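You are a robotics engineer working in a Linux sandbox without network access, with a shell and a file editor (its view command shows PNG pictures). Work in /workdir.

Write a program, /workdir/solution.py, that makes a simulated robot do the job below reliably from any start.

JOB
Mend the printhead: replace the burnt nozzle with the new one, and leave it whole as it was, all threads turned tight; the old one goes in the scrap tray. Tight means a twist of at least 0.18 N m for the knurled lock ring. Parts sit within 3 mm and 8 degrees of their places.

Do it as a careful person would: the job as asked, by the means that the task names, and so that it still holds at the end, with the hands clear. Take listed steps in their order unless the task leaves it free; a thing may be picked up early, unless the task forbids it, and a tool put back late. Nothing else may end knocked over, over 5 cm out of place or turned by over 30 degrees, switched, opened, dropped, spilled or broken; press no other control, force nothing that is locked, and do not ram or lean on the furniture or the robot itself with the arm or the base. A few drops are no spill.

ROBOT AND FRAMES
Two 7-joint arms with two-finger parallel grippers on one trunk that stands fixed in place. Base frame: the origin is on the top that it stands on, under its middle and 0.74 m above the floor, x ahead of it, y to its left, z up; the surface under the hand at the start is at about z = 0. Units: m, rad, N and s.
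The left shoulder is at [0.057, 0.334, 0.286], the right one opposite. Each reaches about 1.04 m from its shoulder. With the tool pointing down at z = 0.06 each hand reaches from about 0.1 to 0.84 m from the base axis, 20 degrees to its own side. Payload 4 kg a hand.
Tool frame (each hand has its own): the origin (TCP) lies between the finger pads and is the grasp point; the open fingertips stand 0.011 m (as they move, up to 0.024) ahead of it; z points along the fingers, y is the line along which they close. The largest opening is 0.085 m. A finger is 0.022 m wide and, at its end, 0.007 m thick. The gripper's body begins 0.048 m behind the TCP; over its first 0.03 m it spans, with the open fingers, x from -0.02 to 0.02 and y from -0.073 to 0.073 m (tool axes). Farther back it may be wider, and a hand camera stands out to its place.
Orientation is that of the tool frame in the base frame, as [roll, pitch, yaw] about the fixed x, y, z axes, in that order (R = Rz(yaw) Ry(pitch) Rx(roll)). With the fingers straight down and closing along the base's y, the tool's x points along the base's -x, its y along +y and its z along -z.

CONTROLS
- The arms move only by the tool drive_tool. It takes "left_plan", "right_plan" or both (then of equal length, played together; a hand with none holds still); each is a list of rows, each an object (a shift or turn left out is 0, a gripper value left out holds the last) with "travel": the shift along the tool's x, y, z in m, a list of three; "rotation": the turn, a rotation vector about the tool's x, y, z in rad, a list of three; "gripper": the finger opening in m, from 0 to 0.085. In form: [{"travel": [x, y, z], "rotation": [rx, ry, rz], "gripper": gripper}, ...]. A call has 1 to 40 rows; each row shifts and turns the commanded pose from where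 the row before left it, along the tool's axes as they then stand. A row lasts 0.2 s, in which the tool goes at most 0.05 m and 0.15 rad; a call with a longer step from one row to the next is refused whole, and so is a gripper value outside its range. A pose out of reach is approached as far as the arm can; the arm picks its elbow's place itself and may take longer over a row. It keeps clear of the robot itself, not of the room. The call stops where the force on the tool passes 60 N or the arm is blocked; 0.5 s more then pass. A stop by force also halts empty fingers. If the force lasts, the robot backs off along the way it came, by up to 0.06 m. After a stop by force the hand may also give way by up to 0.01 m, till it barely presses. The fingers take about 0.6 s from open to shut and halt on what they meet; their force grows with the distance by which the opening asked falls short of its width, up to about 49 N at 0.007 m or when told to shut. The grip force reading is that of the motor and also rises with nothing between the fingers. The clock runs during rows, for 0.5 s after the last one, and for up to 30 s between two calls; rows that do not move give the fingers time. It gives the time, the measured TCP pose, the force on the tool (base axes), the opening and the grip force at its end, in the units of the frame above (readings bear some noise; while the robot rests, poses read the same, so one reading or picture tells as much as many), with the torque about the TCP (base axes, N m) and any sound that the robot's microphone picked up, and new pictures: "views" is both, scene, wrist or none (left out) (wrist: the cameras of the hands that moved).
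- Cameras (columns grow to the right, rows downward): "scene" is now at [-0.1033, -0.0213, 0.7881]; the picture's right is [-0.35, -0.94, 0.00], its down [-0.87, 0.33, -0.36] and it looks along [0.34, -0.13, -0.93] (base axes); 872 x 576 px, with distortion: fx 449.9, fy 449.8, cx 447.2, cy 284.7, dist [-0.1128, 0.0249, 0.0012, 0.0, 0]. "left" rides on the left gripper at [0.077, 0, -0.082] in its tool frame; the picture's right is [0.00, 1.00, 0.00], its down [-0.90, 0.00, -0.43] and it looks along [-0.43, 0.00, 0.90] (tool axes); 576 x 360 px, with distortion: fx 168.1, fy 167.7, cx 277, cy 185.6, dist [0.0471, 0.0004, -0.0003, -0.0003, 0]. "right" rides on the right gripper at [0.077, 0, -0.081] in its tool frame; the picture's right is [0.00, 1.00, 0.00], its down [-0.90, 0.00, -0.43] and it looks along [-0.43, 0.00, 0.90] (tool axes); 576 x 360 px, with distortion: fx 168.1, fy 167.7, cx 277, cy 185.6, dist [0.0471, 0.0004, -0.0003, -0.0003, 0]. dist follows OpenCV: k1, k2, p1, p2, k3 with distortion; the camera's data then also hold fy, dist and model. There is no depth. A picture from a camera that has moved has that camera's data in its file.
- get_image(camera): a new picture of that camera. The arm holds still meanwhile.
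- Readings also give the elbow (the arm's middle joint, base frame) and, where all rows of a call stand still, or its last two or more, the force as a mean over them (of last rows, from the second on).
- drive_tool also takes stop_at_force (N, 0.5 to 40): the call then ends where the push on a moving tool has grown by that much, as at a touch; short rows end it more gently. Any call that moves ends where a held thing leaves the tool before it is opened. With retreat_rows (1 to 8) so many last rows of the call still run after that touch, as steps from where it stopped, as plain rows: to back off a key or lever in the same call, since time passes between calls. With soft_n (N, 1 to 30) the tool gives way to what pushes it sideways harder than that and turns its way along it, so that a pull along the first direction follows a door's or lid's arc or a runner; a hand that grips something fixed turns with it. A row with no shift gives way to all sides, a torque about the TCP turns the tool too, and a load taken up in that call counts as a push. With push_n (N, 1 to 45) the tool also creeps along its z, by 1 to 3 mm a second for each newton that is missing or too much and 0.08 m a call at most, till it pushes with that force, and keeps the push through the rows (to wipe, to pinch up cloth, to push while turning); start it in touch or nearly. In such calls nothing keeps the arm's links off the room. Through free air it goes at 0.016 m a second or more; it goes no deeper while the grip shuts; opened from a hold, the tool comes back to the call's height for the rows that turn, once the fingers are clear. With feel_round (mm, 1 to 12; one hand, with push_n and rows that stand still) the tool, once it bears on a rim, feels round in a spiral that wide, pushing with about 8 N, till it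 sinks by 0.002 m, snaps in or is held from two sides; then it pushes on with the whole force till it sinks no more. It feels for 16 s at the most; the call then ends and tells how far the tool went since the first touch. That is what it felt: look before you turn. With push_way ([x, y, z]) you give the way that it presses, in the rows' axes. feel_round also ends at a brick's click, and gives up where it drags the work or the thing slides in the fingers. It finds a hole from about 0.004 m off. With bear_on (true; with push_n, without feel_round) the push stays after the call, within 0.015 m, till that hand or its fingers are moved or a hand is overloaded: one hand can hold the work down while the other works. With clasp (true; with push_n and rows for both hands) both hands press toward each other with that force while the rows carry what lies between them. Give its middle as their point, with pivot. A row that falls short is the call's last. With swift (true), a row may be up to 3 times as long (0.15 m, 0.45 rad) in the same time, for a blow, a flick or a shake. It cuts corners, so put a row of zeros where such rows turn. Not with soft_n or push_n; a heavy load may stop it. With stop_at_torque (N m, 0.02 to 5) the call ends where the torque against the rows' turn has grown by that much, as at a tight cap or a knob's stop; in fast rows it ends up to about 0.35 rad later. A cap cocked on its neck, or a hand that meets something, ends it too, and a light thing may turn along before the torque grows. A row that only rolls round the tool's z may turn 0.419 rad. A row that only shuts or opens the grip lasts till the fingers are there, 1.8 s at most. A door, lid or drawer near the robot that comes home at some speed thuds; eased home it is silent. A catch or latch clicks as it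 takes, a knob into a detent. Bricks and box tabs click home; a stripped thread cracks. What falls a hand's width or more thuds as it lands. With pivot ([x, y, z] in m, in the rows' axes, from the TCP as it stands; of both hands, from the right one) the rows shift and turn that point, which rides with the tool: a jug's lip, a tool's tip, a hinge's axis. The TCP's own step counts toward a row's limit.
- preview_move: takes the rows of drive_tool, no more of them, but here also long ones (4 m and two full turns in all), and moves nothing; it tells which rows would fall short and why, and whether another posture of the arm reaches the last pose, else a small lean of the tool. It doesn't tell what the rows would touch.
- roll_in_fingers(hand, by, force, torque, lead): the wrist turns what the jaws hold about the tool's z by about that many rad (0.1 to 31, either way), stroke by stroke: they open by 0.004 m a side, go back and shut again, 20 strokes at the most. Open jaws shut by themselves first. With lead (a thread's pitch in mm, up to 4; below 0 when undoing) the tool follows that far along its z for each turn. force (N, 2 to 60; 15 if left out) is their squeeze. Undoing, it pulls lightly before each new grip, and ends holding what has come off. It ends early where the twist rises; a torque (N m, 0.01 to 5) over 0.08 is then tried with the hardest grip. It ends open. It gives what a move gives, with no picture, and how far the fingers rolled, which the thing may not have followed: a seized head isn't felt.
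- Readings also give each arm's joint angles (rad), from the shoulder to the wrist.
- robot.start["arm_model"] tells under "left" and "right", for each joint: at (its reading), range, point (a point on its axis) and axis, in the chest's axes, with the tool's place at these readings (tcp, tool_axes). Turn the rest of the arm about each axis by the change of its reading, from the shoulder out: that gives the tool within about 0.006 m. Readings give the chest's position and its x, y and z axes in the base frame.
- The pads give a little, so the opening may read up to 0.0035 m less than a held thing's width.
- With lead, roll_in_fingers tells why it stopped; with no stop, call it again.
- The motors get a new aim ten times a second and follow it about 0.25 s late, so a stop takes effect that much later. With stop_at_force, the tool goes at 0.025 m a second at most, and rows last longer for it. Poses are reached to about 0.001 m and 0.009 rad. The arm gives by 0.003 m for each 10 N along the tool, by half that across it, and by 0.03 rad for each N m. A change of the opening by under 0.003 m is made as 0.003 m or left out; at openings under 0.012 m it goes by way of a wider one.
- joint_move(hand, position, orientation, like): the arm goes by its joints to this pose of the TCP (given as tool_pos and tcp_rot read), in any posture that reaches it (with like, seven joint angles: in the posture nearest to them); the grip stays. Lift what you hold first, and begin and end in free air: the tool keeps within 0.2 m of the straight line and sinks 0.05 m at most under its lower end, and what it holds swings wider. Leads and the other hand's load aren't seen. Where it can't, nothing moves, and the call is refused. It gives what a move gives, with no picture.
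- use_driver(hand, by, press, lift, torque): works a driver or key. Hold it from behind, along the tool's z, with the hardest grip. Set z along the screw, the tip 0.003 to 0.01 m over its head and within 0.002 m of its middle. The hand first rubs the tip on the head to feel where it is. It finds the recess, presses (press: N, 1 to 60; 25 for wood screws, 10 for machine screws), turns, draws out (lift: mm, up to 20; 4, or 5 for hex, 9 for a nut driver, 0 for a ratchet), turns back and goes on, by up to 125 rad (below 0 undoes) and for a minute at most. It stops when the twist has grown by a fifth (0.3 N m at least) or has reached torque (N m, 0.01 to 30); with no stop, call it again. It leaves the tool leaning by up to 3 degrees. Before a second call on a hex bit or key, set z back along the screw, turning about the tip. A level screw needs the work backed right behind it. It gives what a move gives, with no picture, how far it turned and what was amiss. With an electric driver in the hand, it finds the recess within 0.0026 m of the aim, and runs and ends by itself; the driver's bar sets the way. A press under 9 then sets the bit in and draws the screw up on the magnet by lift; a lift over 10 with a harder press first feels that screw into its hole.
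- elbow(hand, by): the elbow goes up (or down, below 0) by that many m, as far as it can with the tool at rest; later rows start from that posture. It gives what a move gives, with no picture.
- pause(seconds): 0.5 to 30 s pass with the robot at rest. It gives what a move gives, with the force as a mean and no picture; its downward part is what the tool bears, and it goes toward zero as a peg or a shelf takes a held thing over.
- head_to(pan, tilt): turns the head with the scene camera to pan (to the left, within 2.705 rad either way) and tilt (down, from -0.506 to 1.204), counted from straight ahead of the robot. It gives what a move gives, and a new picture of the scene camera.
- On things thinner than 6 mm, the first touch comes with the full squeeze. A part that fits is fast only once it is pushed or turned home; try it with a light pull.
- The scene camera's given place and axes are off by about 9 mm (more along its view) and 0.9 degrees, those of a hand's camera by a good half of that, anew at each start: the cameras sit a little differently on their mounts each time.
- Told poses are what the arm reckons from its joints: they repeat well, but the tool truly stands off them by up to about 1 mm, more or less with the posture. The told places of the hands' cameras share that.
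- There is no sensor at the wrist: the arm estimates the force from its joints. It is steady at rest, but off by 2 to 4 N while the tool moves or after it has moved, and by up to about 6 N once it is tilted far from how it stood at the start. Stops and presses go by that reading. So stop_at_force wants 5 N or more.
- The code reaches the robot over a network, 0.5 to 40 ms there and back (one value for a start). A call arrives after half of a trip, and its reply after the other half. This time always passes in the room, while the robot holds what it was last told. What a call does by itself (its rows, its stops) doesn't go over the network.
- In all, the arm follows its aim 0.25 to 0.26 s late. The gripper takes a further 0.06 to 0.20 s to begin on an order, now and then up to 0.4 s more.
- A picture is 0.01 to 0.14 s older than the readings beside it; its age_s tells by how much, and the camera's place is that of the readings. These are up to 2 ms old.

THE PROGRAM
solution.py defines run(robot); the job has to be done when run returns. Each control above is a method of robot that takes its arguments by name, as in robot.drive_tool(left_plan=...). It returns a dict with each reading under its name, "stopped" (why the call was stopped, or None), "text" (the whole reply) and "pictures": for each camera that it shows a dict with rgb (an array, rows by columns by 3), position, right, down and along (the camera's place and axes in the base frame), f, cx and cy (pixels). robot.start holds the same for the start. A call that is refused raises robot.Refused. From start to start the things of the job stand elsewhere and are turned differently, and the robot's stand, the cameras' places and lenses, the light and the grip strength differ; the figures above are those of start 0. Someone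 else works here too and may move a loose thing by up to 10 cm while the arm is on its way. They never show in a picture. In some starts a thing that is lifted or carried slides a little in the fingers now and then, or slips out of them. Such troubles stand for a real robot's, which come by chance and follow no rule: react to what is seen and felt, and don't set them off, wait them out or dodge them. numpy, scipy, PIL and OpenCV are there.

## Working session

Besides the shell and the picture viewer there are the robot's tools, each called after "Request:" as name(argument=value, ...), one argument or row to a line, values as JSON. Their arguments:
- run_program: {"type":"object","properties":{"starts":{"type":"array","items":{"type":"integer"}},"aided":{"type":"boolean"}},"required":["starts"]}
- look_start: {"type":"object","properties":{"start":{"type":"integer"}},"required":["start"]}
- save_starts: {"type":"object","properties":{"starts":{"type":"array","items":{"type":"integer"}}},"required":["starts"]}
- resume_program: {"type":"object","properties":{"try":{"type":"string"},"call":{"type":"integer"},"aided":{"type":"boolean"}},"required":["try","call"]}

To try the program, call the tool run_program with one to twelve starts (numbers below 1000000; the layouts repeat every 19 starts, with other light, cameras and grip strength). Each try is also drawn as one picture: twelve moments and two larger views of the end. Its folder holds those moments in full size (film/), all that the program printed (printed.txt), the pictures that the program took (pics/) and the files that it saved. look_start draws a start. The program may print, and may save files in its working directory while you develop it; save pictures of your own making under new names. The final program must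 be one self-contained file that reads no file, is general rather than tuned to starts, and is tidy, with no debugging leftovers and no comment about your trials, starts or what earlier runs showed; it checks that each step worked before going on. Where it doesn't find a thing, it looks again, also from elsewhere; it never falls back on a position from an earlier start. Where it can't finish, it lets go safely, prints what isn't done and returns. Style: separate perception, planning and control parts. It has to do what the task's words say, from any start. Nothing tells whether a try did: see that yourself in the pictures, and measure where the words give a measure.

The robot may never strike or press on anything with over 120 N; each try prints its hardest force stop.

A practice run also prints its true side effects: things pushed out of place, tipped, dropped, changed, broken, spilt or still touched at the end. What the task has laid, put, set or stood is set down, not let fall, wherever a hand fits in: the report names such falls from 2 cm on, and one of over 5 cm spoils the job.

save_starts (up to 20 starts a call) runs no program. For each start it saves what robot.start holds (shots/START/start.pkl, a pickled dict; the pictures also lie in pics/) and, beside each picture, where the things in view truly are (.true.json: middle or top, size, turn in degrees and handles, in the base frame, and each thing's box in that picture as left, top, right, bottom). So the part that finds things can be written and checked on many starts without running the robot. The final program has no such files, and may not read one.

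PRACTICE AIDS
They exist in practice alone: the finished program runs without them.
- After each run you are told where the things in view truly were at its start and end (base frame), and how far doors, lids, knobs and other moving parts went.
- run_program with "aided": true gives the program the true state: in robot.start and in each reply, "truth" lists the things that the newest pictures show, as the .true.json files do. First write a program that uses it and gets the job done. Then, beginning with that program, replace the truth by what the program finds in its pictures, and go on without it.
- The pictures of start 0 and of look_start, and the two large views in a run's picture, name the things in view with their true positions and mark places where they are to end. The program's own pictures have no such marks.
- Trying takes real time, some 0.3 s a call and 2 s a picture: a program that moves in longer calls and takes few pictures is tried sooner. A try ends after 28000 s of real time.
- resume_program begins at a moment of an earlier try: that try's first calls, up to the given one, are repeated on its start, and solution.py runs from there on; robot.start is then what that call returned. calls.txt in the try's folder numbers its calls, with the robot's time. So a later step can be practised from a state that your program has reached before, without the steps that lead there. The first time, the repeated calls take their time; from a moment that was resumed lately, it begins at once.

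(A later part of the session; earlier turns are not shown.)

```bash
cd /workdir && cat src/50_handling.py; cat dev/dbg.py dev/tail.py dev/tail_flip.py; cat build.sh dev/L dev/sub.py
```

```text
# ============================================================================
# Handling: finding, taking and placing parts
# ============================================================================


@dataclass
class Load:
    """A part in a hand, with its pose in the tool frame."""
    hand: Hand
    part: Part
    hold: Pose

    @property
    def pose(self):
        return self.hand.pose @ self.hold

    def tool_for(self, pose):
        return pose @ self.hold.inverse()

    @property
    def held(self):
        return abs(self.hand.opening - self.part.width) < 0.0035


class Handler:
    """Puts perception, planning and control together."""

    def __init__(self, robot):
        self.rig, self.bench = Rig(robot), Bench()
        self.hands = list(self.rig.hands.values())
        self.axes = {}          # the printhead's axis, as each hand reckons it
        self.load = None
        self.unsure = set()     # parts that may not be where they were last known
        self.in_sight = None    # the part that has just been located, and the hand that saw it
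        self.marks_turn = None  # of the duct's marks as they were at first
        self.attempted = None   # the pose that a hand last set out for
        self.shunned = []       # such poses that led to trouble

    # ---- Moving about ----

    def planner(self, hand, opening=None, but=None, load=None):
        obstacles = [TABLE] + self.bench.obstacles(but) + self.rig.other(hand).arm.resting_bodies()
        return Planner(hand.arm, obstacles, hand.opening if opening is None else opening, load, self.shunned)

    def grasp_planner(self, hand, part):
        """For the fingers both open and shut round the part."""
        return self.planner(hand, part.width + PLAY, but=part, load=hand_spheres(part.width))

    def try_travel(self, hand, goal, margin=0.015):
        """Go to a pose, if there is a clear way."""
        if goal is not hand.arm.rest:
            self.park(self.rig.other(hand))
        self.attempted = goal
        carried = self.load and self.load.hand is hand
        spheres = load_spheres(self.load.part, self.load.hold) if carried else None
        path = self.planner(hand, load=spheres).path(hand.aim, goal, margin)
        if path is None:
            log('NOPATH', hand.name, *[(np.round(q.p, 3).tolist(), np.round(hand.arm.posture(q), 2).tolist()) for q in (hand.aim, goal)])  #DBG
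            return False
        hand.move(path)
        hand.raise_elbow()
        return True

    def travel(self, hand, goal, margin=0.015):
        if not self.try_travel(hand, goal, margin):
            raise Trouble(f"there is no clear way for the {hand.name} hand")

    def park(self, hand):
        if not hand.at_rest:
            self.travel(hand, hand.arm.rest)

    def seat(self, part, hand):
        return Pose(self.axes[hand] + UP * part.seat)

    # ---- Looking ----

    def overviews(self):
        """Pictures of the table: from the head, then from the hands."""
        for hand in self.hands:
            self.park(hand)
        for pan in (0.0, 0.7, -0.7):
            yield self.rig.look(pan)
        for hand in self.hands:
            for x, y, twist in itertools.product((0.3,), (0.25, 0.0, -0.15), (-1.5, 1.5)):
                pose = hand.arm.outward(vec(x, y * np.sign(hand.arm.shoulder[1]), 0.31), twist)
                if self.planner(hand).room([pose])[0] > 0.02:
                    self.travel(hand, pose)
                    yield hand.look()

    def survey(self):
        """Find the printhead and what stands round it, and calibrate the hands' cameras on it."""
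        for hand in self.hands:
            hand.jump(hand.arm.rest)
            hand.set_opening(0.06)
        fixtures, lit = self.bench.fixtures, False
        for picture in self.overviews():
            lit |= picture.lit
            if not lit:
                raise Trouble("the cameras show nothing")
            head = fixtures.get(PRINTHEAD) or find_fixture(PRINTHEAD, [picture], vec(0.35, 0, 0), 0.35)
            if head:
                fixtures[PRINTHEAD] = head
                self.bench.overview = self.bench.overview or picture
                self.note_fixtures([picture])
            if all(fixture in fixtures for fixture in (PRINTHEAD, TRAY, LEAFLET)):
                break
        for fixture in (PRINTHEAD, TRAY):
            if fixture not in fixtures:
                raise Trouble(f"the {fixture.name} was not found")
        self.bench.parts[DUCT] = self.bench.seat(DUCT)
        pictures = [picture for hand in self.hands for picture in self.calibrate_camera(hand)]
        fixtures[PRINTHEAD] = Pose(np.mean(list(self.axes.values()), 0), fixtures[PRINTHEAD].R)
        self.bench.parts.update({part: self.bench.seat(part) for part in (DUCT, RING, BURNT)})
        self.note_fixtures(pictures)

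    def note_fixtures(self, pictures, which=(TRAY, HOLDER, LEAFLET)):
        """Bring the places of the loose fixtures up to date."""
        fixtures = self.bench.fixtures
        for fixture in which:
            known = fixtures.get(fixture)
            around, reach = (known.p, 0.12) if known else (fixtures[PRINTHEAD].p, 0.4)
            fixtures.update({fixture: pose for pose in [find_fixture(fixture, pictures, around, reach)] if pose})

    def calibrate_camera(self, hand):
        """Look at the duct's marks from all round. That gives the camera's mount and the printhead's axis."""
        duct = self.bench.parts[DUCT]
        high = viewpoints(self.planner(hand), duct.apply(UP * DUCT.length), 1, ahead=0.11, margin=0.04)
        if not high:
            raise Trouble(f"the {hand.name} hand can't get over the printhead")
        self.travel(hand, high[0], margin=0.04)
        pictures = [hand.look()]
        head = find_fixture(PRINTHEAD, pictures, duct.p, 0.05)
        if not head:
            raise Trouble(f"the {hand.name} camera doesn't show the printhead")
        self.bench.fixtures[PRINTHEAD] = head
        self.bench.parts[DUCT] = duct = self.bench.seat(DUCT)
        self.note_fixtures(pictures, [LEAFLET])
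        for pose in viewpoints(self.planner(hand), duct.apply(UP * DUCT.length), 4, ahead=0.05):
            self.travel(hand, pose)
            pictures.append(hand.look())
        cameras, pixels = [], []
        for picture in pictures:
            marks = find_marks(picture, fit_outline(DUCT, [picture], duct, SLIDE, 0.02).pose.shifted(UP * DUCT.length))
            if marks:
                cameras.append(picture.camera)
                pixels.append(picture.camera.project(marks.p))
                self.marks_turn = marks.R
        if len(cameras) < 3:
            raise Trouble(f"the {hand.name} camera doesn't show the fan duct's marks")
        hand.mount, self.axes[hand], error = calibrate(cameras, pixels, duct.p)
        log('CALIB', hand.name, len(cameras), np.round(hand.mount.p * 1000, 1), np.round(turn_vector(hand.mount.R) * 1000, 1), 'axis', np.round(self.axes[hand] * 1000, 1), 'err', round(error * 1000, 2))  #DBG
        if error > 0.001:
            raise Trouble(f"the {hand.name} camera's pictures don't agree with one another")
        for picture in pictures:
            picture.camera = picture.camera.remounted(hand.mount)
        return pictures

    def locate(self, part, hands=None):
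        """The part's pose: it is looked for where it was last, then wherever its colour shows."""
        known = self.bench.parts.get(part)
        found = known and self.inspect(part, known.apply(part.middle), hands or self.hands)
        if not found:
            found = next(filter(None, (self.inspect(part, place, self.hands) for place in self.likely_places(part))), None)
        if not found:
            raise Trouble(f"the {part.name} was not found")
        pose, hand, picture = found
        if part is DUCT and known and pose.tilt < 0.1:
            pose = with_duct_turn(picture, pose, known, self.marks_turn)
        self.bench.parts[part], self.in_sight = pose, (part, hand)
        self.unsure.discard(part)
        debug_pose(part, pose)  #DBG
        return pose

    def likely_places(self, part):
        tried = []
        for picture in self.overviews():
            for pixel in blobs(self.bench.without_lookalikes(picture, part), part)[:6]:
                place = picture.camera.onto_level(pixel, part.middle[2])
                if norm(place - self.bench.fixtures[PRINTHEAD].p) < 0.6 and all(norm(place - t) > 0.03 for t in tried):
                    tried.append(place)
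                    yield place

    def look_round(self, part, place, hands):
        """The hand that can best look at a place from several sides, and its pictures."""
        place = self.bench.surface_over(place, part)
        ahead = max(0.035 + part.length / 2, 0.072 - place[2])
        options = [(hand, viewpoints(self.planner(hand, 0.06), place, 3, ahead)) for hand in hands]
        hand, views = max(options, key=lambda option: sum(0.5 - pose.axis[2] for pose in option[1])
                          - 0.3 * norm(option[0].pose.p - place))
        twists = [abs(hand.arm.twist(view) - hand.twist) for view in views]
        pictures = []
        for view in views[::-1] if views and twists[-1] < twists[0] else views:
            if self.try_travel(hand, view):
                hand.set_opening(0.06)
                pictures.append(hand.look())
        self.note_fixtures(pictures, [f for f in (TRAY, HOLDER) if pictures and f in self.bench.fixtures
                                      and norm(self.bench.fixtures[f].p - place) < 0.15])
        return hand, [self.bench.without_lookalikes(picture, part) for picture in pictures]

    def inspect(self, part, place, hands, again=2):
        """Look for the part at a place and round it. Returns its pose, the hand that saw it and a picture."""
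        hand, pictures = self.look_round(part, place, hands)
        for point in meeting_points(part, pictures, place)[:3]:
            sighting = find_pose(part, pictures, point)
            if sighting.agreement > 0.4 and norm(point - place) > 0.025 and again:
                self.bench.parts[part] = sighting.pose
                return self.inspect(part, point, self.hands, again - 1)
            if sighting.agreement > 0.55:
                return sighting.pose, hand, pictures[-1]
        return None

    def check_place(self, hand, part, pose):
        """Make sure that the part is still where it was seen."""
        sighting = fit_outline(part, [self.bench.without_lookalikes(hand.look(), part)], pose, SLIDE, 0.004)
        log('   check', part.name, round(sighting.agreement, 2), np.round(hand.pose.R.T @ (sighting.pose.p - pose.p) * 1000, 1))  #DBG
        if sighting.agreement < 0.4 or norm(sighting.pose.p - pose.p) > 0.003:
            raise Trouble(f"the {part.name} is no longer where it was seen")

    # ---- Taking and placing ----

    def plan_grasp(self, part, goals):
        """The hand that takes the part, and its grasp. A hand that is at work already is preferred."""
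        pose = self.bench.parts[part]
        plans = [(*choose_grasp(self.grasp_planner(hand, part), part, pose, goals(hand)), hand) for hand in self.hands]
        cost, grasp, hand = min(plans, key=lambda plan: plan[0] + 0.15 * plan[2].at_rest)
        log('GRASP', part.name, [(p[2].name, round(float(p[0]), 2)) for p in plans], grasp and (np.round(grasp.p * 1000), round(math.degrees(angle_between(grasp.axis, -UP)))))  #DBG
        if grasp is None:
            self.unsure.add(part)
            raise Trouble(f"no hand can take the {part.name} where it is")
        return hand, grasp

    def reach_round(self, hand, part, tool):
        """Bring the open fingers round the part."""
        self.in_sight = None
        self.unsure.add(part)
        hand.set_opening(part.width + PLAY)
        self.travel(hand, tool.shifted(-APPROACH * tool.axis))
        hand.settle(tool.shifted(-(APPROACH - 0.004) * tool.axis))
        if hand.feel(tool.p - hand.aim.p, 9) and norm(hand.pose.p - tool.p) > 0.002:
            raise Trouble(f"the fingers met something on their way to the {part.name}")

    def grip(self, hand, part, pose):
        """Shut the fingers on the part; if they come down on its flange, then a little higher."""
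        for rise in (0.0, 0.002, 0.004):
            hand.set_opening(part.width - 0.012)
            load = Load(hand, part, settled_hold(hand.pose, part, pose.shifted(rise * pose.axis)))
            if load.held:
                return load
            on_flange = part.width < hand.opening < 2 * part.radius + 0.003
            hand.set_opening(part.width + PLAY)
            if not on_flange:
                break
            hand.settle(hand.aim.shifted(0.002 * pose.axis))
        if part is BURNT:
            del self.bench.parts[part]
        raise Trouble(f"the fingers didn't shut on the {part.name}")

    def take(self, part, goals):
        """Grip the part so that it can go to one of goals(hand), and lift it clear."""
        loose = not self.bench.is_mounted(self.bench.parts[part])
        hand, grasp = self.plan_grasp(part, goals)
        for _ in range(2):
            if loose and self.in_sight != (part, hand):
                self.locate(part, [hand])
                hand, grasp = self.plan_grasp(part, goals)
        pose = self.bench.parts[part]
        if not loose:
            pose = Pose(self.axes[hand] + UP * pose.p[2], pose.R)
        self.reach_round(hand, part, pose @ grasp)
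        if loose:
            self.check_place(hand, part, pose)
        self.lift(self.grip(hand, part, pose), 0.03 if loose else part.depth + 0.004)

    def lift(self, load, height):
        self.load = load
        self.bench.parts.pop(load.part, None)
        start = load.hand.aim
        load.hand.move(straight(start, start.shifted(0.012 * UP), 0.002) + [start.shifted(height * UP)], 0.01)
        self.check_held()

    def check_held(self):
        if not self.load.held:
            raise Trouble(f"the {self.load.part.name} has left the fingers")

    def hover(self, goals, height):
        """Carry the load over the easiest of the goals. Returns that goal."""
        hand, part = self.load.hand, self.load.part
        cost, goal = choose_goal(self.grasp_planner(hand, part), self.load.hold, goals)
        if not np.isfinite(cost):
            raise Trouble(f"the {hand.name} hand can't put the {part.name} down there")
        self.travel(hand, self.load.tool_for(goal).shifted(height * UP))
        self.check_held()
        return goal

    def lower(self, goal, height):
        """Lower the load from over its goal till it touches. Returns how far it stays above the goal."""
        load = self.load
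        load.hand.look()  #DBG
        load.hand.settle(load.tool_for(goal).shifted(height * UP))
        load.hand.feel(-(height + 0.008) * UP, 8, 0.003)
        self.check_held()
        log('LOWERED', load.part.name, np.round((load.pose.p - goal.p) * 1000, 1))  #DBG
        return load.pose.p[2] - goal.p[2]

    def let_go(self):
        load, self.load = self.load, None
        self.bench.parts[load.part] = load.pose
        load.hand.set_opening(load.part.width + PLAY)
        load.hand.withdraw(APPROACH)

    def spot_goals(self, hand, part, lying=False, slanting=False):
        """Poses at the best free place that the hand reaches well, from above and if need be aslant."""
        planner = self.grasp_planner(hand, part)
        for spot in self.bench.spots(part):
            poses = [hand.arm.outward(spot + UP * height, twist) for height in (0.05, 0.1) for twist in (-1, 0, 1)]
            if planner.room(poses).min() < 0.015 or planner.mishaps(poses[1]):
                continue
            headings = slanting_ways(planner, spot) if slanting or lying else [None]
            if len(headings):
                return [pose for heading in (headings if lying else [None]) for pose in spins(part.resting(spot, heading))]
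        return []

    def set_down(self, goals):
        """Put the load on the table."""
        goal = self.hover(goals, 0.028)
        if self.lower(goal, 0.02) > 0.015:
            raise Trouble(f"the {self.load.part.name} met something over the table")
        self.let_go()

    def set_aside(self):
        """Put the load on a free place: upright, or lying if it is held so that it can't stand."""
        hand, part = self.load.hand, self.load.part
        for options in ({}, dict(slanting=True), dict(lying=True)):
            goals = self.spot_goals(hand, part, **options)
            if np.isfinite(choose_goal(self.grasp_planner(hand, part), self.load.hold, goals)[0]):
                return self.set_down(goals)
        raise Trouble(f"there is no free place for the {part.name}")

    def stand_up(self, part):
        """Bring a hollow part onto its foot. One that is upside down goes by way of its side."""
        for _ in range(4):
            tilt = self.bench.parts[part].tilt
            if tilt < 0.2:
                return
            options = dict(lying=tilt > 0.7 * np.pi, slanting=True)
            self.take(part, lambda hand: self.spot_goals(hand, part, **options))
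            self.set_down(self.spot_goals(self.load.hand, part, **options))
            self.locate(part)
        raise Trouble(f"the {part.name} doesn't stand on its foot")

    def recover(self):
        """After a trouble: nothing stays in the fingers, and they stand free."""
        load, self.in_sight = self.load, None
        if load and load.held:
            over_seat = norm((load.pose.p - self.bench.fixtures[PRINTHEAD].p)[:2]) < 0.02
            load.hand.move([load.hand.aim.shifted(UP * (load.part.depth if over_seat else 0.02))], 0.01)
            self.set_aside()
            return
        if load:
            self.load = None
            over_seat = self.bench.is_mounted(load.pose)
            self.bench.parts[load.part] = self.bench.seat(load.part) if over_seat else load.part.resting(load.pose.p)
        for hand in self.hands:
            if hand.pose.p[2] < 0.15:
                hand.withdraw(APPROACH)


import pickle as _pk, traceback as _tb
_LOG=open('log.txt','w')
_S={'n':0,'pics':0,'truth':{},'rig':None,'handler':None}
def log(*a):
    print(*a,file=_LOG,flush=True)
def _short(v):
    return ' '.join(f'{x:.4f}' for x in v)
_NAMES={'new nozzle':'new nozzle','burnt nozzle':'burnt nozzle','lock ring':'knurled lock ring','fan duct':'fan duct'}
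def _truth(r):
    for t in r.get('truth') or []:
        if 'centre' in t: _S['truth'][t['name']]=dict(t,n=_S['n'])
def debug_pose(part,pose,tag='LOCATED'):
    t=_S['truth'].get(_NAMES[part.name]); c=pose.apply(UP*part.length/2)
    log(tag,part.name,_short(c),'tilt',round(math.degrees(pose.tilt),1),'head',round(math.degrees(math.atan2(pose.axis[1],pose.axis[0]))),
        *(('| true',t['centre'],t['tilt'],t['yaw'],'age',_S['n']-t['n'],'err',np.round((c-t['centre'])*1000,1)) if t else ()))
_orig_call=Rig.call
def _call(rig, control, **kw):
    r=_orig_call(rig,control,**kw); _S['n']+=1; _truth(r)
    for cam,d in (r.get('pictures') or {}).items():
        d=dict(d); d['reading']={k:v for k,v in rig.readings.items() if k not in('pictures','truth')}; d['truth']=r.get('truth'); d['cam']=cam
        if cam in rig.hands: d['mount']=(rig.hands[cam].mount.p,rig.hands[cam].mount.R)
        where=[f.name for f in _tb.extract_stack() if f.name not in('_call','look','<listcomp>','<genexpr>','call')][-1]
        ld=_S['handler'] and _S['handler'].load
        if ld: d['hold']=(ld.part.name,ld.hold.p,ld.hold.R)
        d['rgb']=cv2.imencode('.png',d['rgb'])[1].tobytes()
        _pk.dump(d,open(f"{_S['n']:03d}_{where}.pkl",'wb'))
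    if control=='roll_in_fingers' and not _S.get('keys'): _S['keys']=1; log('KEYS',[k for k in r if not k.startswith(('left','right'))])
    if control in ('get_image',): log(f"  #{_S['n']} picture {kw['camera']} {where}"); return r
    extra=[l for l in r['text'].split('\n') if not l.startswith(('left_','right_','chest','head','time','left joints','right joints'))]
    h=kw.get('hand') or ('left' if 'left_plan' in kw else 'right' if 'right_plan' in kw else None)
    opts={k:(np.round(v,3).tolist() if not isinstance(v,(str,bool)) else v) for k,v in kw.items() if not k.endswith('_plan') and k not in('hand','like','orientation','position')}
    if h and h+'_tool_pos' in r:
        ld=_S['handler'] and _S['handler'].load; held=''
        t=ld and _S['truth'].get(_NAMES[ld.part.name])
        if t and t['n']==_S['n']:
            tool=ld.hand.pose; held=f"HOLDERR {np.round((tool.inverse().apply(t['centre'])-ld.hold.apply(UP*ld.part.length/2))*1000,1)} tilt {t['tilt']}/{math.degrees(ld.pose.tilt):.0f}"
        log(f"  #{_S['n']} {r['time']} {control[:5]} {h[0]} n{len(kw.get(h+'_plan',[]))} {opts or ''} p {_short(r[h+'_tool_pos'])} r {r[h+'_tcp_rot']} F {r[h+'_contact_force']} w {r[h+'_grip_width']} g {r[h+'_grasp_force']} q7 {r[h+'_joint angles'][6]}",held, str([e.replace('the force on the tool changed by as much as was asked','TOUCH').split('; the commanded')[0] for e in extra])[:300] if extra else '')
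    return r
Rig.call=_call
_orig_init=Handler.__init__
def _init(self,robot):
    _truth(robot.start); _orig_init(self,robot); _S['handler']=self
Handler.__init__=_init
def debug_fixtures(bench):
    for f,n in ((TRAY,'scrap tray'),(HOLDER,'nozzle holder'),(LEAFLET,'printhead leaflet'),(PRINTHEAD,'fan duct')):
        q=bench.fixtures.get(f); t=_S['truth'].get(n)
        if q and t:
            c=np.array(t['centre'])
            if f is LEAFLET: c=c+about_z(math.radians(t['yaw']))@vec(0,-0.094,0)
            log('FIXTURE',n,np.round((q.p-c)[:2]*1000,1),round(math.degrees(wrap((math.atan2(q.R[1,0],q.R[0,0])-math.radians(t['yaw']))*2)/2)))
        else: log('FIXTURE',n,bool(q),bool(t))
_run=run
def run(robot):
    try: _run(robot)
    except Exception as e:
        log(_tb.format_exc()); print('EXC',repr(e)[:150])
    h=_S['handler']
    if h.rig.readings.get('truth') is not None:
        debug_fixtures(h.bench); h.rig.look(0.0)
        log('END',{n:(t['centre'],t['tilt'],t['yaw'],_S['n']-t['n']) for n,t in _S['truth'].items()})
def _flip(robot):
    job=Job(robot)
    for step in (job.survey,job.find_new_nozzle,job.take_duct_off,job.take_ring_off): job.attempt(step)
    for part in (RING,DUCT):
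        for stage in ('lie','down'):
            def step():
                log('STEP',part.name,stage); job.locate(part)
                def goals(hand):
                    if stage=='lie': return job.spot_goals(hand,part,lying=True)
                    return [g@part.reversal for g in job.spot_goals(hand,part,slanting=True)]
                job.take(part,goals); job.set_down(goals(job.load.hand))
            job.attempt(step)
        log('STEP stand',part.name)
        job.attempt(lambda:(job.locate(part),job.stand_up(part)))
    job.clear_hands()
run=_flip
_run=run
def run(robot):
    try: _run(robot)
    except Exception as e:
        log(_tb.format_exc()); print('EXC',repr(e)[:150])
    h=_S['handler']
    if h.rig.readings.get('truth') is not None:
        debug_fixtures(h.bench); h.rig.look(0.0)
        log('END',{n:(t['centre'],t['tilt'],t['yaw'],_S['n']-t['n']) for n,t in _S['truth'].items()})
#!/bin/bash
# dev build: build.sh [extra tail file]
cd /workdir; cat src/[0-9]*.py dev/dbg.py ${1:-dev/tail.py} > solution.py; cd /tmp && python3 -c "exec(open('/workdir/solution.py').read())" && python3 -m pyflakes /workdir/solution.py 2>/dev/null
true
#!/bin/bash
# L run start from-pattern [n]: compact log
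sed -n "/$3/,\$p" /workdir/runs/$1_start$2/log.txt | grep -v "elbow . n0" | sed -E "s/ r \[[^]]*\]//; s/ q7 [-0-9.]+//; s/\{'stop_at_force': ([0-9.]+)\}/sf\1/; s/  +/ /g; s/stopped in row [0-9]+ \((left|right) hand\): //" | cut -c1-${W:-200} | head -${4:-60}
def sub(p,a,b):
    p='/workdir/src/'+[f for f in __import__('os').listdir('/workdir/src') if f.startswith(p)][0]
    s=open(p).read(); assert s.count(a)==1,(p,s.count(a),a); open(p,'w').write(s.replace(a,b))
```

```bash
cd /workdir && ./build.sh
```

```text
(no output)
```

Request:
run_program(
  starts=[0,4,13,2],
  aided=true,
)

```text
start 0: the program ran to its end; ended at 584 s after 220 calls; force stops 0; side effects: none; picture: runs/018_start0/film.png
truly, at the start (base frame, m): new nozzle middle [0.158, 0.051, 0.023], turned -156.0 degrees; fan duct middle [0.29, 0.065, 0.087], turned -90.0 degrees; burnt nozzle middle [0.29, 0.065, 0.097], turned -90.0 degrees; scrap tray top [0.29, -0.175, 0.004], turned -90.0 degrees; nozzle holder middle [0.27, 0.255, 0.014], turned -90.0 degrees; scrap tray middle [0.29, -0.175, 0.013], turned -90.0 degrees; printhead leaflet middle [0.622, -0.008, 0.133], turned -90.0 degrees
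truly, at the end (base frame, m): new nozzle middle [0.29, 0.065, 0.097], turned -172.0 degrees; knurled lock ring middle [0.29, 0.065, 0.094], turned -142.0 degrees; fan duct middle [0.29, 0.065, 0.088], turned -90.0 degrees; burnt nozzle middle [0.311, -0.187, 0.012], turned -94.0 degrees; scrap tray top [0.29, -0.175, 0.004], turned -90.0 degrees; nozzle holder middle [0.27, 0.255, 0.014], turned -90.0 degrees; scrap tray middle [0.29, -0.175, 0.013], turned -90.0 degrees; printhead leaflet middle [0.622, -0.008, 0.133], turned -90.0 degrees
Trouble: the fan duct is no longer where it was seen.
Trouble: no hand has room to turn the lock ring.
Trouble: no hand has room to turn the lock ring.
Trouble: no hand has room to turn the lock ring.
Trouble: no hand has room to turn the lock ring.
Not done: press the fan duct home; take the hands clear.

start 4: the program ran to its end; ended at 507 s after 190 calls; force stops 0; side effects: none; picture: runs/018_start4/film.png
truly, at the start (base frame, m): new nozzle middle [0.281, -0.077, 0.023], turned -176.0 degrees; knurled lock ring middle [0.24, 0.065, 0.094], turned -90.0 degrees; fan duct middle [0.24, 0.065, 0.087], turned -90.0 degrees; burnt nozzle middle [0.24, 0.065, 0.097], turned -90.0 degrees; scrap tray top [0.24, -0.175, 0.004], turned -90.0 degrees; printhead leaflet middle [0.489, -0.027, 0.133], turned -82.0 degrees; scrap tray middle [0.24, -0.175, 0.013], turned -90.0 degrees; nozzle holder middle [0.22, 0.255, 0.014], turned -90.0 degrees
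truly, at the end (base frame, m): new nozzle middle [0.24, 0.065, 0.097], turned -158.0 degrees; knurled lock ring middle [0.24, 0.065, 0.094], turned -147.0 degrees; fan duct middle [0.24, 0.065, 0.088], turned -89.0 degrees; burnt nozzle middle [0.246, -0.175, 0.012], turned -101.0 degrees; scrap tray top [0.24, -0.175, 0.004], turned -90.0 degrees; nozzle holder middle [0.22, 0.255, 0.014], turned -90.0 degrees; printhead leaflet middle [0.489, -0.027, 0.133], turned -82.0 degrees; scrap tray middle [0.24, -0.175, 0.013], turned -90.0 degrees
Trouble: no hand has room to turn the lock ring.
Trouble: no hand has room to turn the lock ring.
Trouble: no hand has room to turn the lock ring.
Trouble: no hand has room to turn the lock ring.
Trouble: no hand has room to turn the lock ring.
Not done: press the fan duct home; take the hands clear.

start 13: the program ran to its end; ended at 720 s after 282 calls; force stops 0; side effects: none; picture: runs/018_start13/film.png
truly, at the start (base frame, m): new nozzle middle [0.28, -0.005, 0.008], turned 122.0 degrees; knurled lock ring middle [0.29, 0.115, 0.094], turned -90.0 degrees; fan duct middle [0.29, 0.115, 0.087], turned -90.0 degrees; burnt nozzle middle [0.29, 0.115, 0.097], turned -90.0 degrees; scrap tray top [0.29, -0.125, 0.004], turned -90.0 degrees; printhead leaflet middle [0.545, 0.154, 0.133], turned -77.0 degrees; scrap tray middle [0.29, -0.125, 0.013], turned -90.0 degrees; nozzle holder middle [0.27, 0.305, 0.014], turned -90.0 degrees
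truly, at the end (base frame, m): new nozzle middle [0.29, 0.115, 0.097], turned -23.0 degrees; knurled lock ring middle [0.29, 0.115, 0.094], turned 89.0 degrees; fan duct middle [0.29, 0.115, 0.088], turned -89.0 degrees; burnt nozzle middle [0.286, -0.125, 0.012], turned 79.0 degrees; scrap tray top [0.289, -0.127, 0.004], turned -90.0 degrees; nozzle holder middle [0.27, 0.305, 0.014], turned -90.0 degrees; printhead leaflet middle [0.545, 0.154, 0.133], turned -77.0 degrees; scrap tray middle [0.289, -0.127, 0.013], turned -90.0 degrees
Trouble: the right hand did not get there: stopped in row 15 (right hand): the held thing left the tool; the commanded pose is now the measured one.
Trouble: no hand has room to turn the lock ring.
Trouble: no hand has room to turn the lock ring.
Trouble: no hand has room to turn the lock ring.
Trouble: no hand has room to turn the lock ring.
Trouble: no hand has room to turn the lock ring.
Not done: press the fan duct home; take the hands clear.

start 2: the program ran to its end; ended at 546 s after 195 calls; force stops 0; side effects: none; picture: runs/018_start2/film.png
truly, at the start (base frame, m): new nozzle middle [0.141, 0.274, 0.029], turned -74.0 degrees; knurled lock ring middle [0.29, 0.065, 0.094], turned -90.0 degrees; fan duct middle [0.29, 0.065, 0.087], turned -90.0 degrees; burnt nozzle middle [0.29, 0.065, 0.097], turned -90.0 degrees; scrap tray top [0.29, -0.175, 0.004], turned -90.0 degrees; printhead leaflet middle [0.478, 0.139, 0.133], turned -98.0 degrees; scrap tray middle [0.29, -0.175, 0.013], turned -90.0 degrees; nozzle holder middle [0.165, 0.244, 0.014], turned -108.0 degrees
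truly, at the end (base frame, m): new nozzle middle [0.29, 0.065, 0.097], turned 20.0 degrees; knurled lock ring middle [0.29, 0.065, 0.094], turned -148.0 degrees; fan duct middle [0.29, 0.065, 0.088], turned -90.0 degrees; burnt nozzle middle [0.284, -0.181, 0.012], turned -84.0 degrees; scrap tray top [0.29, -0.175, 0.004], turned -90.0 degrees; printhead leaflet middle [0.478, 0.139, 0.133], turned -98.0 degrees; nozzle holder middle [0.165, 0.244, 0.014], turned -108.0 degrees; scrap tray middle [0.29, -0.175, 0.013], turned -90.0 degrees
Trouble: no hand has room to turn the lock ring.
Trouble: no hand has room to turn the lock ring.
Trouble: no hand has room to turn the lock ring.
Trouble: no hand has room to turn the lock ring.
Trouble: no hand has room to turn the lock ring.
Not done: press the fan duct home; take the hands clear.
```

```bash
cd /workdir && for s in 0 4 13 2; do echo == $s; grep -E "^(STEP|TROUBLE|NOPATH|LOCATED|GRASP|LOWERED|FELT|TIGHT|   check|   marks)" runs/018_start$s/log.txt | cut -c1-190; done; ls runs/018_start0 | tr '\n' ' '
```

```text
== 0
STEP find the printhead
STEP find the new nozzle
LOCATED new nozzle 0.1576 0.0519 0.0225 tilt 0.0 head 0 | true [0.158, 0.051, 0.023] 0 -156.0 age 0 err [-0.4  0.9 -0.5]
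STEP take the fan duct off
GRASP fan duct [('left', 0.16), ('right', 0.15)] (array([ 0.,  0., 39.]), 0)
LOWERED fan duct [ 0.7 -0.4 -0.1]
STEP unscrew the lock ring
LOWERED lock ring [0.6 0.3 0.6]
STEP put the burnt nozzle in the scrap tray
GRASP burnt nozzle [('left', 0.21), ('right', 0.19)] (array([ 0.,  0., 48.]), 0)
LOWERED burnt nozzle [ 0.9  1.  -1.6]
LOCATED burnt nozzle 0.3128 -0.1854 0.0085 tilt 98.0 head 41 | true [0.311, -0.187, 0.012] 98 -94.0 age 0 err [ 1.8  1.6 -3.5]
STEP put the new nozzle in
LOCATED new nozzle 0.1588 0.0519 0.0225 tilt 0.0 head 0 | true [0.158, 0.051, 0.023] 0 -156.0 age 0 err [ 0.8  0.9 -0.5]
GRASP new nozzle [('left', 0.19), ('right', 0.19)] (array([ 0.,  0., 48.]), 0)
   check new nozzle 0.86 [ 0.6 -0.6 -0. ]
LOWERED new nozzle [-0.  -0.1 -0.4]
STEP screw the lock ring tight
LOCATED lock ring 0.3909 0.1867 0.0065 tilt 0.0 head 0 | true [0.39, 0.186, 0.007] 0 -147.0 age 0 err [ 0.9  0.7 -0.5]
GRASP lock ring [('left', 0.61), ('right', 0.6)] (array([ 0.,  0., 25.]), 0)
   check lock ring 0.95 [ 0.4 -0.2 -0. ]
LOWERED lock ring [0.4 0.3 3.1]
TIGHT the twist at the wrist rose to the torque asked for 18.919999999999998
STEP press the fan duct home
   marks True 15.1 0.2
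LOCATED fan duct 0.4319 0.0665 0.0210 tilt 0.0 head 0 | true [0.431, 0.065, 0.021] 0 -75.0 age 0 err [0.9 1.5 0. ]
GRASP fan duct [('left', 0.08), ('right', 0.1)] (array([ 0.,  0., 39.]), 0)
   check fan duct 0.74 [ 3.  -0.9  0. ]
TROUBLE the fan duct is no longer where it was seen
   marks True 15.3 -0.0
LOCATED fan duct 0.4319 0.0666 0.0210 tilt 0.0 head 0 | true [0.431, 0.065, 0.021] 0 -75.0 age 0 err [0.9 1.6 0. ]
GRASP fan duct [('left', 0.08), ('right', 0.17)] (array([ 0.,  0., 39.]), 0)
   check fan duct 0.87 [ 0.6 -0.5  0. ]
LOWERED fan duct [0.2 0.4 1.2]
TROUBLE no hand has room to turn the lock ring
TROUBLE no hand has room to turn the lock ring
TROUBLE no hand has room to turn the lock ring
TROUBLE no hand has room to turn the lock ring
== 4
STEP find the printhead
STEP find the new nozzle
LOCATED new nozzle 0.2813 -0.0766 0.0225 tilt 0.0 head 0 | true [0.281, -0.077, 0.023] 0 -176.0 age 0 err [ 0.3  0.4 -0.5]
STEP take the fan duct off
GRASP fan duct [('left', 0.39), ('right', 0.16)] (array([ 0.,  0., 39.]), 0)
LOWERED fan duct [ 0.4 -0.1 -0.2]
STEP unscrew the lock ring
LOWERED lock ring [-0.2  0.6  0.6]
STEP put the burnt nozzle in the scrap tray
GRASP burnt nozzle [('left', 0.25), ('right', 0.2)] (array([ 0.,  0., 48.]), 0)
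LOWERED burnt nozzle [ 1.8 -0.1 -5.1]
LOCATED burnt nozzle 0.2481 -0.1753 0.0085 tilt 98.0 head -23 | true [0.246, -0.175, 0.012] 98 -101.0 age 0 err [ 2.1 -0.3 -3.5]
STEP put the new nozzle in
LOCATED new nozzle 0.2813 -0.0765 0.0225 tilt 0.0 head 0 | true [0.281, -0.077, 0.023] 0 -176.0 age 0 err [ 0.3  0.5 -0.5]
GRASP new nozzle [('left', 0.19), ('right', 0.2)] (array([ 0.,  0., 48.]), 0)
   check new nozzle 0.92 [0.6 0.5 0. ]
LOWERED new nozzle [-0.3  0.9 -0.2]
STEP screw the lock ring tight
LOCATED lock ring 0.3207 0.2246 0.0065 tilt 0.0 head 0 | true [0.32, 0.224, 0.007] 0 -147.0 age 0 err [ 0.7  0.6 -0.5]
GRASP lock ring [('left', 0.95), ('right', 0.62)] (array([ 0.,  0., 25.]), 0)
   check lock ring 0.96 [0.5 0.5 0. ]
LOWERED lock ring [-0.7  0.2  3.3]
TIGHT the twist at the wrist rose to the torque asked for 18.903
STEP press the fan duct home
   marks True 30.1 0.4
LOCATED fan duct 0.1020 0.1050 0.0210 tilt 0.0 head 0 | true [0.102, 0.105, 0.021] 0 -60.0 age 0 err [ 0.  0. -0.]
GRASP fan duct [('left', 0.37), ('right', 0.08)] (array([ 0.,  0., 39.]), 0)
   check fan duct 0.82 [0.9 0.7 0. ]
LOWERED fan duct [-1.   0.   1.3]
TROUBLE no hand has room to turn the lock ring
TROUBLE no hand has room to turn the lock ring
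TROUBLE no hand has room to turn the lock ring
TROUBLE no hand has room to turn the lock ring
TROUBLE no hand has room to turn the lock ring
== 13
STEP find the printhead
STEP find the new nozzle
LOCATED new nozzle 0.2785 -0.0060 0.0085 tilt 98.0 head -144 | true [0.28, -0.005, 0.008] 98 122.0 age 0 err [-1.5 -1.   0.5]
STEP take the fan duct off
GRASP fan duct [('left', 0.16), ('right', 0.16)] (array([ 0.,  0., 39.]), 0)
LOWERED fan duct [-0.   0.3 -0.3]
STEP unscrew the lock ring
TROUBLE the right hand did not get there: stopped in row 15 (right hand): the held thing left the tool; the commanded pose is now the measured one
LOCATED lock ring 0.1853 0.0996 0.0065 tilt 180.0 head 0 | true [0.185, 0.1, 0.007] 180 114.0 age 0 err [ 0.3 -0.4 -0.5]
STEP put the burnt nozzle in the scrap tray
GRASP burnt nozzle [('left', 0.2), ('right', 0.2)] (array([ 0.,  0., 48.]), 0)
LOWERED burnt nozzle [-0.1 -0.1 -1.4]
LOCATED burnt nozzle 0.2861 -0.1222 0.0118 tilt 96.2 head 158 | true [0.287, -0.123, 0.012] 98 79.0 age 0 err [-0.9  0.8 -0.2]
STEP put the new nozzle in
LOCATED new nozzle 0.2787 -0.0055 0.0085 tilt 98.0 head -143 | true [0.28, -0.005, 0.008] 98 122.0 age 0 err [-1.3 -0.5  0.5]
GRASP new nozzle [('left', 2.16), ('right', inf)] (array([-22.,   0.,  36.]), 90)
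LOCATED new nozzle 0.2797 -0.0057 0.0085 tilt 98.0 head -144 | true [0.28, -0.005, 0.008] 98 122.0 age 0 err [-0.3 -0.7  0.5]
GRASP new nozzle [('left', 2.16), ('right', inf)] (array([-22.,   0.,  36.]), 90)
   check new nozzle 0.94 [1.8 0.7 0.2]
LOWERED new nozzle [-0.2  0.1 18.2]
FELT [-1.1  0.5 -0.5]
STEP screw the lock ring tight
LOCATED lock ring 0.1868 0.1000 0.0065 tilt 180.0 head 0 | true [0.185, 0.1, 0.007] 180 114.0 age 0 err [ 1.8  0.  -0.5]
GRASP lock ring [('left', 1.55), ('right', 1.88)] (array([ -0.,  -8., -15.]), 150)
   check lock ring 0.95 [-1.1  0.4  0.7]
LOWERED lock ring [ 1.2 -0.2  4.3]
LOCATED lock ring 0.4004 -0.0104 0.0150 tilt 90.0 head 66 | true [0.399, -0.01, 0.015] 90 157.0 age 0 err [ 1.4 -0.4  0. ]
GRASP lock ring [('left', 1.99), ('right', 1.96)] (array([-13.,   0.,  23.]), 60)
   check lock ring 0.77 [-1.3 -0.2  0.8]
LOWERED lock ring [0.8 0.8 0.3]
LOCATED lock ring 0.3930 -0.0043 0.0065 tilt 0.0 head 0 | true [0.392, -0.004, 0.007] 0 89.0 age 0 err [ 1.  -0.3 -0.5]
GRASP lock ring [('left', 0.63), ('right', 0.61)] (array([ 0.,  0., 25.]), 0)
   check lock ring 0.92 [ 0.3  0.  -0. ]
LOWERED lock ring [-0.2 -0.1 15. ]
FELT [-0.7 -0.9  3. ]
TIGHT the twist at the wrist rose to the torque asked for 18.919999999999998
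STEP press the fan duct home
   marks True 15.2 0.1
LOCATED fan duct 0.1516 0.1550 0.0210 tilt 0.0 head 0 | true [0.151, 0.156, 0.021] 0 -74.0 age 0 err [ 0.6 -1.   0. ]
GRASP fan duct [('left', 0.37), ('right', 0.09)] (array([ 0.,  0., 39.]), 0)
   check fan duct 0.85 [ 1.4 -0.1  0. ]
LOWERED fan duct [-0.5  0.9  1. ]
TROUBLE no hand has room to turn the lock ring
TROUBLE no hand has room to turn the lock ring
TROUBLE no hand has room to turn the lock ring
TROUBLE no hand has room to turn the lock ring
TROUBLE no hand has room to turn the lock ring
== 2
STEP find the printhead
STEP find the new nozzle
LOCATED new nozzle 0.1414 0.2741 0.0295 tilt 9.5 head 159 | true [0.141, 0.274, 0.029] 10 -74.0 age 0 err [0.4 0.1 0.5]
STEP take the fan duct off
GRASP fan duct [('left', 0.39), ('right', 0.15)] (array([ 0.,  0., 39.]), 0)
LOWERED fan duct [0.1 0.9 0.4]
STEP unscrew the lock ring
LOWERED lock ring [0.7 0.3 0.1]
STEP put the burnt nozzle in the scrap tray
GRASP burnt nozzle [('left', 0.21), ('right', 0.2)] (array([ 0.,  0., 48.]), 0)
LOWERED burnt nozzle [ 1.  -0.  -6.1]
LOCATED burnt nozzle 0.2857 -0.1815 0.0136 tilt 100.6 head 3 | true [0.284, -0.181, 0.012] 98 -84.0 age 0 err [ 1.7 -0.5  1.6]
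STEP put the new nozzle in
NOPATH right ([0.135, 0.255, 0.092], [1.42, 0.69, -0.0, 1.69, -0.13, 0.42, 1.84]) ([0.16, 0.28, 0.092], [1.25, 1.01, -0.0, 0.98, -0.35, 1.29, 0.45])
LOCATED new nozzle 0.1413 0.2738 0.0298 tilt 10.4 head 147 | true [0.141, 0.274, 0.029] 10 -74.0 age 0 err [ 0.3 -0.2  0.8]
GRASP new nozzle [('left', 1.09), ('right', 0.96)] (array([-12.,   0.,  48.]), 15)
   check new nozzle 0.85 [ 0.6 -0.  -0. ]
LOWERED new nozzle [-0.2  0.4 -0.3]
STEP screw the lock ring tight
LOCATED lock ring 0.2524 0.1840 0.0065 tilt 0.0 head 0 | true [0.251, 0.184, 0.007] 0 -133.0 age 0 err [ 1.4 -0.  -0.5]
GRASP lock ring [('left', 0.96), ('right', 0.61)] (array([ 0.,  0., 25.]), 0)
   check lock ring 0.94 [ 0.2 -0.8  0. ]
LOWERED lock ring [-0.8  0.1  3.3]
TIGHT the twist at the wrist rose to the torque asked for 18.919999999999998
STEP press the fan duct home
   marks True 15.0 2.0
LOCATED fan duct 0.1519 0.0650 0.0210 tilt 0.0 head 0 | true [0.151, 0.066, 0.021] 0 -73.0 age 0 err [ 0.9 -1.  -0. ]
GRASP fan duct [('left', 0.37), ('right', 0.07)] (array([ 0.,  0., 39.]), 0)
   check fan duct 0.91 [ 0.3  0.1 -0. ]
LOWERED fan duct [-0.4 -0.2  0.9]
TROUBLE no hand has room to turn the lock ring
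TROUBLE no hand has room to turn the lock ring
TROUBLE no hand has room to turn the lock ring
TROUBLE no hand has room to turn the lock ring
TROUBLE no hand has room to turn the lock ring
005_overviews.pkl 009_calibrate_camera.pkl 012_calibrate_camera.pkl 014_calibrate_camera.pkl 016_calibrate_camera.pkl 019_calibrate_camera.pkl 022_calibrate_camera.pkl 024_calibrate_camera.pkl 027_calibrate_camera.pkl 030_calibrate_camera.pkl 033_calibrate_camera.pkl 036_overviews.pkl 038_look_round.pkl 041_look_round.pkl 044_look_round.pkl 053_lower.pkl 078_lower.pkl 090_scrap_burnt_nozzle.pkl 091_lower.pkl 099_look_round.pkl 101_look_round.pkl 104_look_round.pkl 106_look_round.pkl 109_look_round.pkl 112_look_round.pkl 115_look_round.pkl 118_look_round.pkl 121_look_round.pkl 126_check_place.pkl 130_lower.pkl 136_put_on.pkl 140_look_round.pkl 142_look_round.pkl 145_look_round.pkl 150_check_place.pkl 154_lower.pkl 160_put_on.pkl 179_screw_ring_on.pkl 182_look_round.pkl 184_look_round.pkl 187_look_round.pkl 193_check_place.pkl 198_look_round.pkl 200_look_round.pkl 203_look_round.pkl 208_check_place.pkl 212_lower.pkl 218_put_on.pkl 220_run.pkl calls.txt film film.png log.txt pics printed.txt solution.py 
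```

```bash
cd /workdir && W=230 dev/L 018 4 "STEP press" 30; cat dev/v.py dev/c.py dev/off.py
```

```text
STEP press the fan duct home
 #164 463.1 drive r n18 p 0.0957 0.1038 0.0771 F [-1.4, 0.6, 0.1] w 0.0437 g 0.0 
 #166 465.6 drive r n1 p 0.0959 0.1039 0.0776 F [-1.7, -0.3, -0.5] w 0.0605 g 0.1 
 #167 picture right look_round
 #168 469.2 drive r n15 p 0.0992 0.1101 0.0767 F [-2.7, -0.8, 0.9] w 0.0605 g 0.1 
 #169 picture right look_round
 #170 475.6 drive r n29 p 0.1029 0.1016 0.0774 F [-1.4, 0.2, -0.1] w 0.0605 g 0.1 
 #172 picture right look_round
 pose fan duct free [0.1022 0.1051 0.02 ] 0.9 0.913 rest [0.102 0.105 0.021] 0.907
 facing 1 0.79
 wheel 0.268
 facing 1 0.79
 wheel 0.283
 facing 1 0.79
 wheel 0.278
 wheel 0.278
 marks True 30.1 0.4
LOCATED fan duct 0.1020 0.1050 0.0210 tilt 0.0 head 0 | true [0.102, 0.105, 0.021] 0 -60.0 age 0 err [ 0. 0. -0.]
GRASP fan duct [('left', 0.37), ('right', 0.08)] (array([ 0., 0., 39.]), 0)
 #173 479.0 drive r n1 p 0.1027 0.1013 0.0770 F [-2.5, 0.9, 0.5] w 0.0664 g 0.0 
 #174 484.7 drive r n26 p 0.1014 0.1060 0.0794 F [-1.3, 0.1, 0.0] w 0.0664 g 0.0 
 #176 486.8 drive r n2 p 0.1027 0.1043 0.0750 F [-1.9, 0.6, 0.3] w 0.0664 g 0.1 
 #177 489.1 drive r n9 sf9 p 0.1025 0.1048 0.0387 F [-2.7, -0.4, -0.6] w 0.0664 g 0.0 
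 #178 picture right check_place
 check fan duct 0.82 [0.9 0.7 0. ]
 #179 490.3 drive r n1 p 0.1025 0.1047 0.0386 F [-2.3, -0.4, -0.9] w 0.0456 g 46.1 
 #180 492.4 drive r n8 p 0.1022 0.1056 0.0694 F [-1.9, 0.0, -0.5] w 0.0456 g 46.6 HOLDERR [ 0. 0.8 -0.2] tilt 1/0 
 #181 496.1 drive r n16 p 0.2419 0.0643 0.1730 F [-3.0, 0.8, -1.0] w 0.0456 g 46.2 HOLDERR [-0.4 0.2 -0.6] tilt 1/0 
 #182 picture right lower
 #183 496.9 drive r n1 p 0.2416 0.0646 0.1697 F [-2.1, 0.5, 0.1] w 0.0456 g 46.0 HOLDERR [-0.6 0.6 0.1] tilt 1/0 
# v.py out cols scale colour files... : pictures with a colour class beside them
exec(open('/workdir/dev/off.py').read())
cols,scale,colour=int(sys.argv[1]),float(sys.argv[2]),sys.argv[3]
ims=[]
for f in sys.argv[4:]:
    p=load(f); a=p.rgb.copy(); cv2.putText(a,f.split('/',1)[1][:-4],(3,14),0,0.5,(255,0,255),1)
    ims.append(cv2.resize(a,(int(576*scale),int(360*scale)),interpolation=cv2.INTER_AREA))
    if colour!='-':
        b=np.dstack([p.colours[colour],p.colours['wood']*0.4,p.hidden*0.6]); ims.append(cv2.resize((b*255).astype(np.uint8),(int(576*scale),int(360*scale)),interpolation=cv2.INTER_AREA))
sheet(ims,cols)
# c.py name half scale cols files...: crops round the true place of a thing
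exec(open('/workdir/dev/off.py').read())
name,half,scale,cols=sys.argv[1],int(sys.argv[2]),int(sys.argv[3]),int(sys.argv[4])
ims=[]
for f in sys.argv[5:]:
    p=load(f); t=true(p,name)
    if t: ims.append(crop(p,np.array(t['centre']),half,scale))
sheet(ims,cols)
import sys,time,pickle,glob,os
os.chdir('/workdir')
def log(*a): print(*a)
exec(''.join(open(f'src/{n}.py').read() for n in ('00_head','10_things','20_perception','30_planning')))
from PIL import Image
def load(f,mount=True):
    d=pickle.load(open(f,'rb'))
    if isinstance(d['rgb'],bytes): d['rgb']=cv2.imdecode(np.frombuffer(d['rgb'],np.uint8),1)
    p=Picture(d); p.data=d; p.file=f
    if mount and 'mount' in d: p.camera=p.camera.remounted(Pose(*d['mount']))
    K=np.array([[d['f'],0,d['cx']],[0,d['fy'],d['cy']],[0,0,1]]); p.rgb=cv2.undistort(d['rgb'],K,np.array(d['dist']))
    return p
def true(p,name):
    return next((t for t in p.data['truth'] or [] if t['name']==name and 'centre' in t),None)
def crop(p,point,half,scale,pts=(),lines=(),img=None,label=None):
    c=np.round(p.camera.project(point)).astype(int); a=cv2.copyMakeBorder(p.rgb if img is None else img,400,400,400,400,0)
    c=c.clip(-300,np.array(p.size)+300)
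    a=cv2.resize(a[c[1]-half+400:c[1]+half+400,c[0]-half+400:c[0]+half+400],None,fx=scale,fy=scale,interpolation=cv2.INTER_CUBIC)
    f=lambda q:np.round(((np.asarray(q)-c+half+0.5)*scale-0.5)*16).astype(np.int32)
    for q in pts: cv2.circle(a,tuple(f(q).tolist()),24,(0,255,0),-1,cv2.LINE_AA,4)
    for l in lines: cv2.polylines(a,[f(cv2.convexHull(l.astype(np.float32))[:,0])],True,(0,255,255),1,cv2.LINE_AA,4)
    cv2.putText(a,label or '/'.join(p.file.split('/')[1:])[4:20],(3,12),0,0.42,(255,0,255),1)
    return a
def sheet(ims,cols,out='a'):
    ims=ims+[np.zeros_like(ims[0])]*(-len(ims)%cols)
    Image.fromarray(np.vstack([np.hstack(ims[i:i+cols]) for i in range(0,len(ims),cols)])).save(f'pics/{out}.png')
```

```bash
cd /workdir && python3 dev/v.py 3 0.9 - runs/018_start0/{130_lower,136_put_on,154_lower,160_put_on,179_screw_ring_on,212_lower,218_put_on,078_lower,091_lower}.pkl
```

```text
(no output)
```

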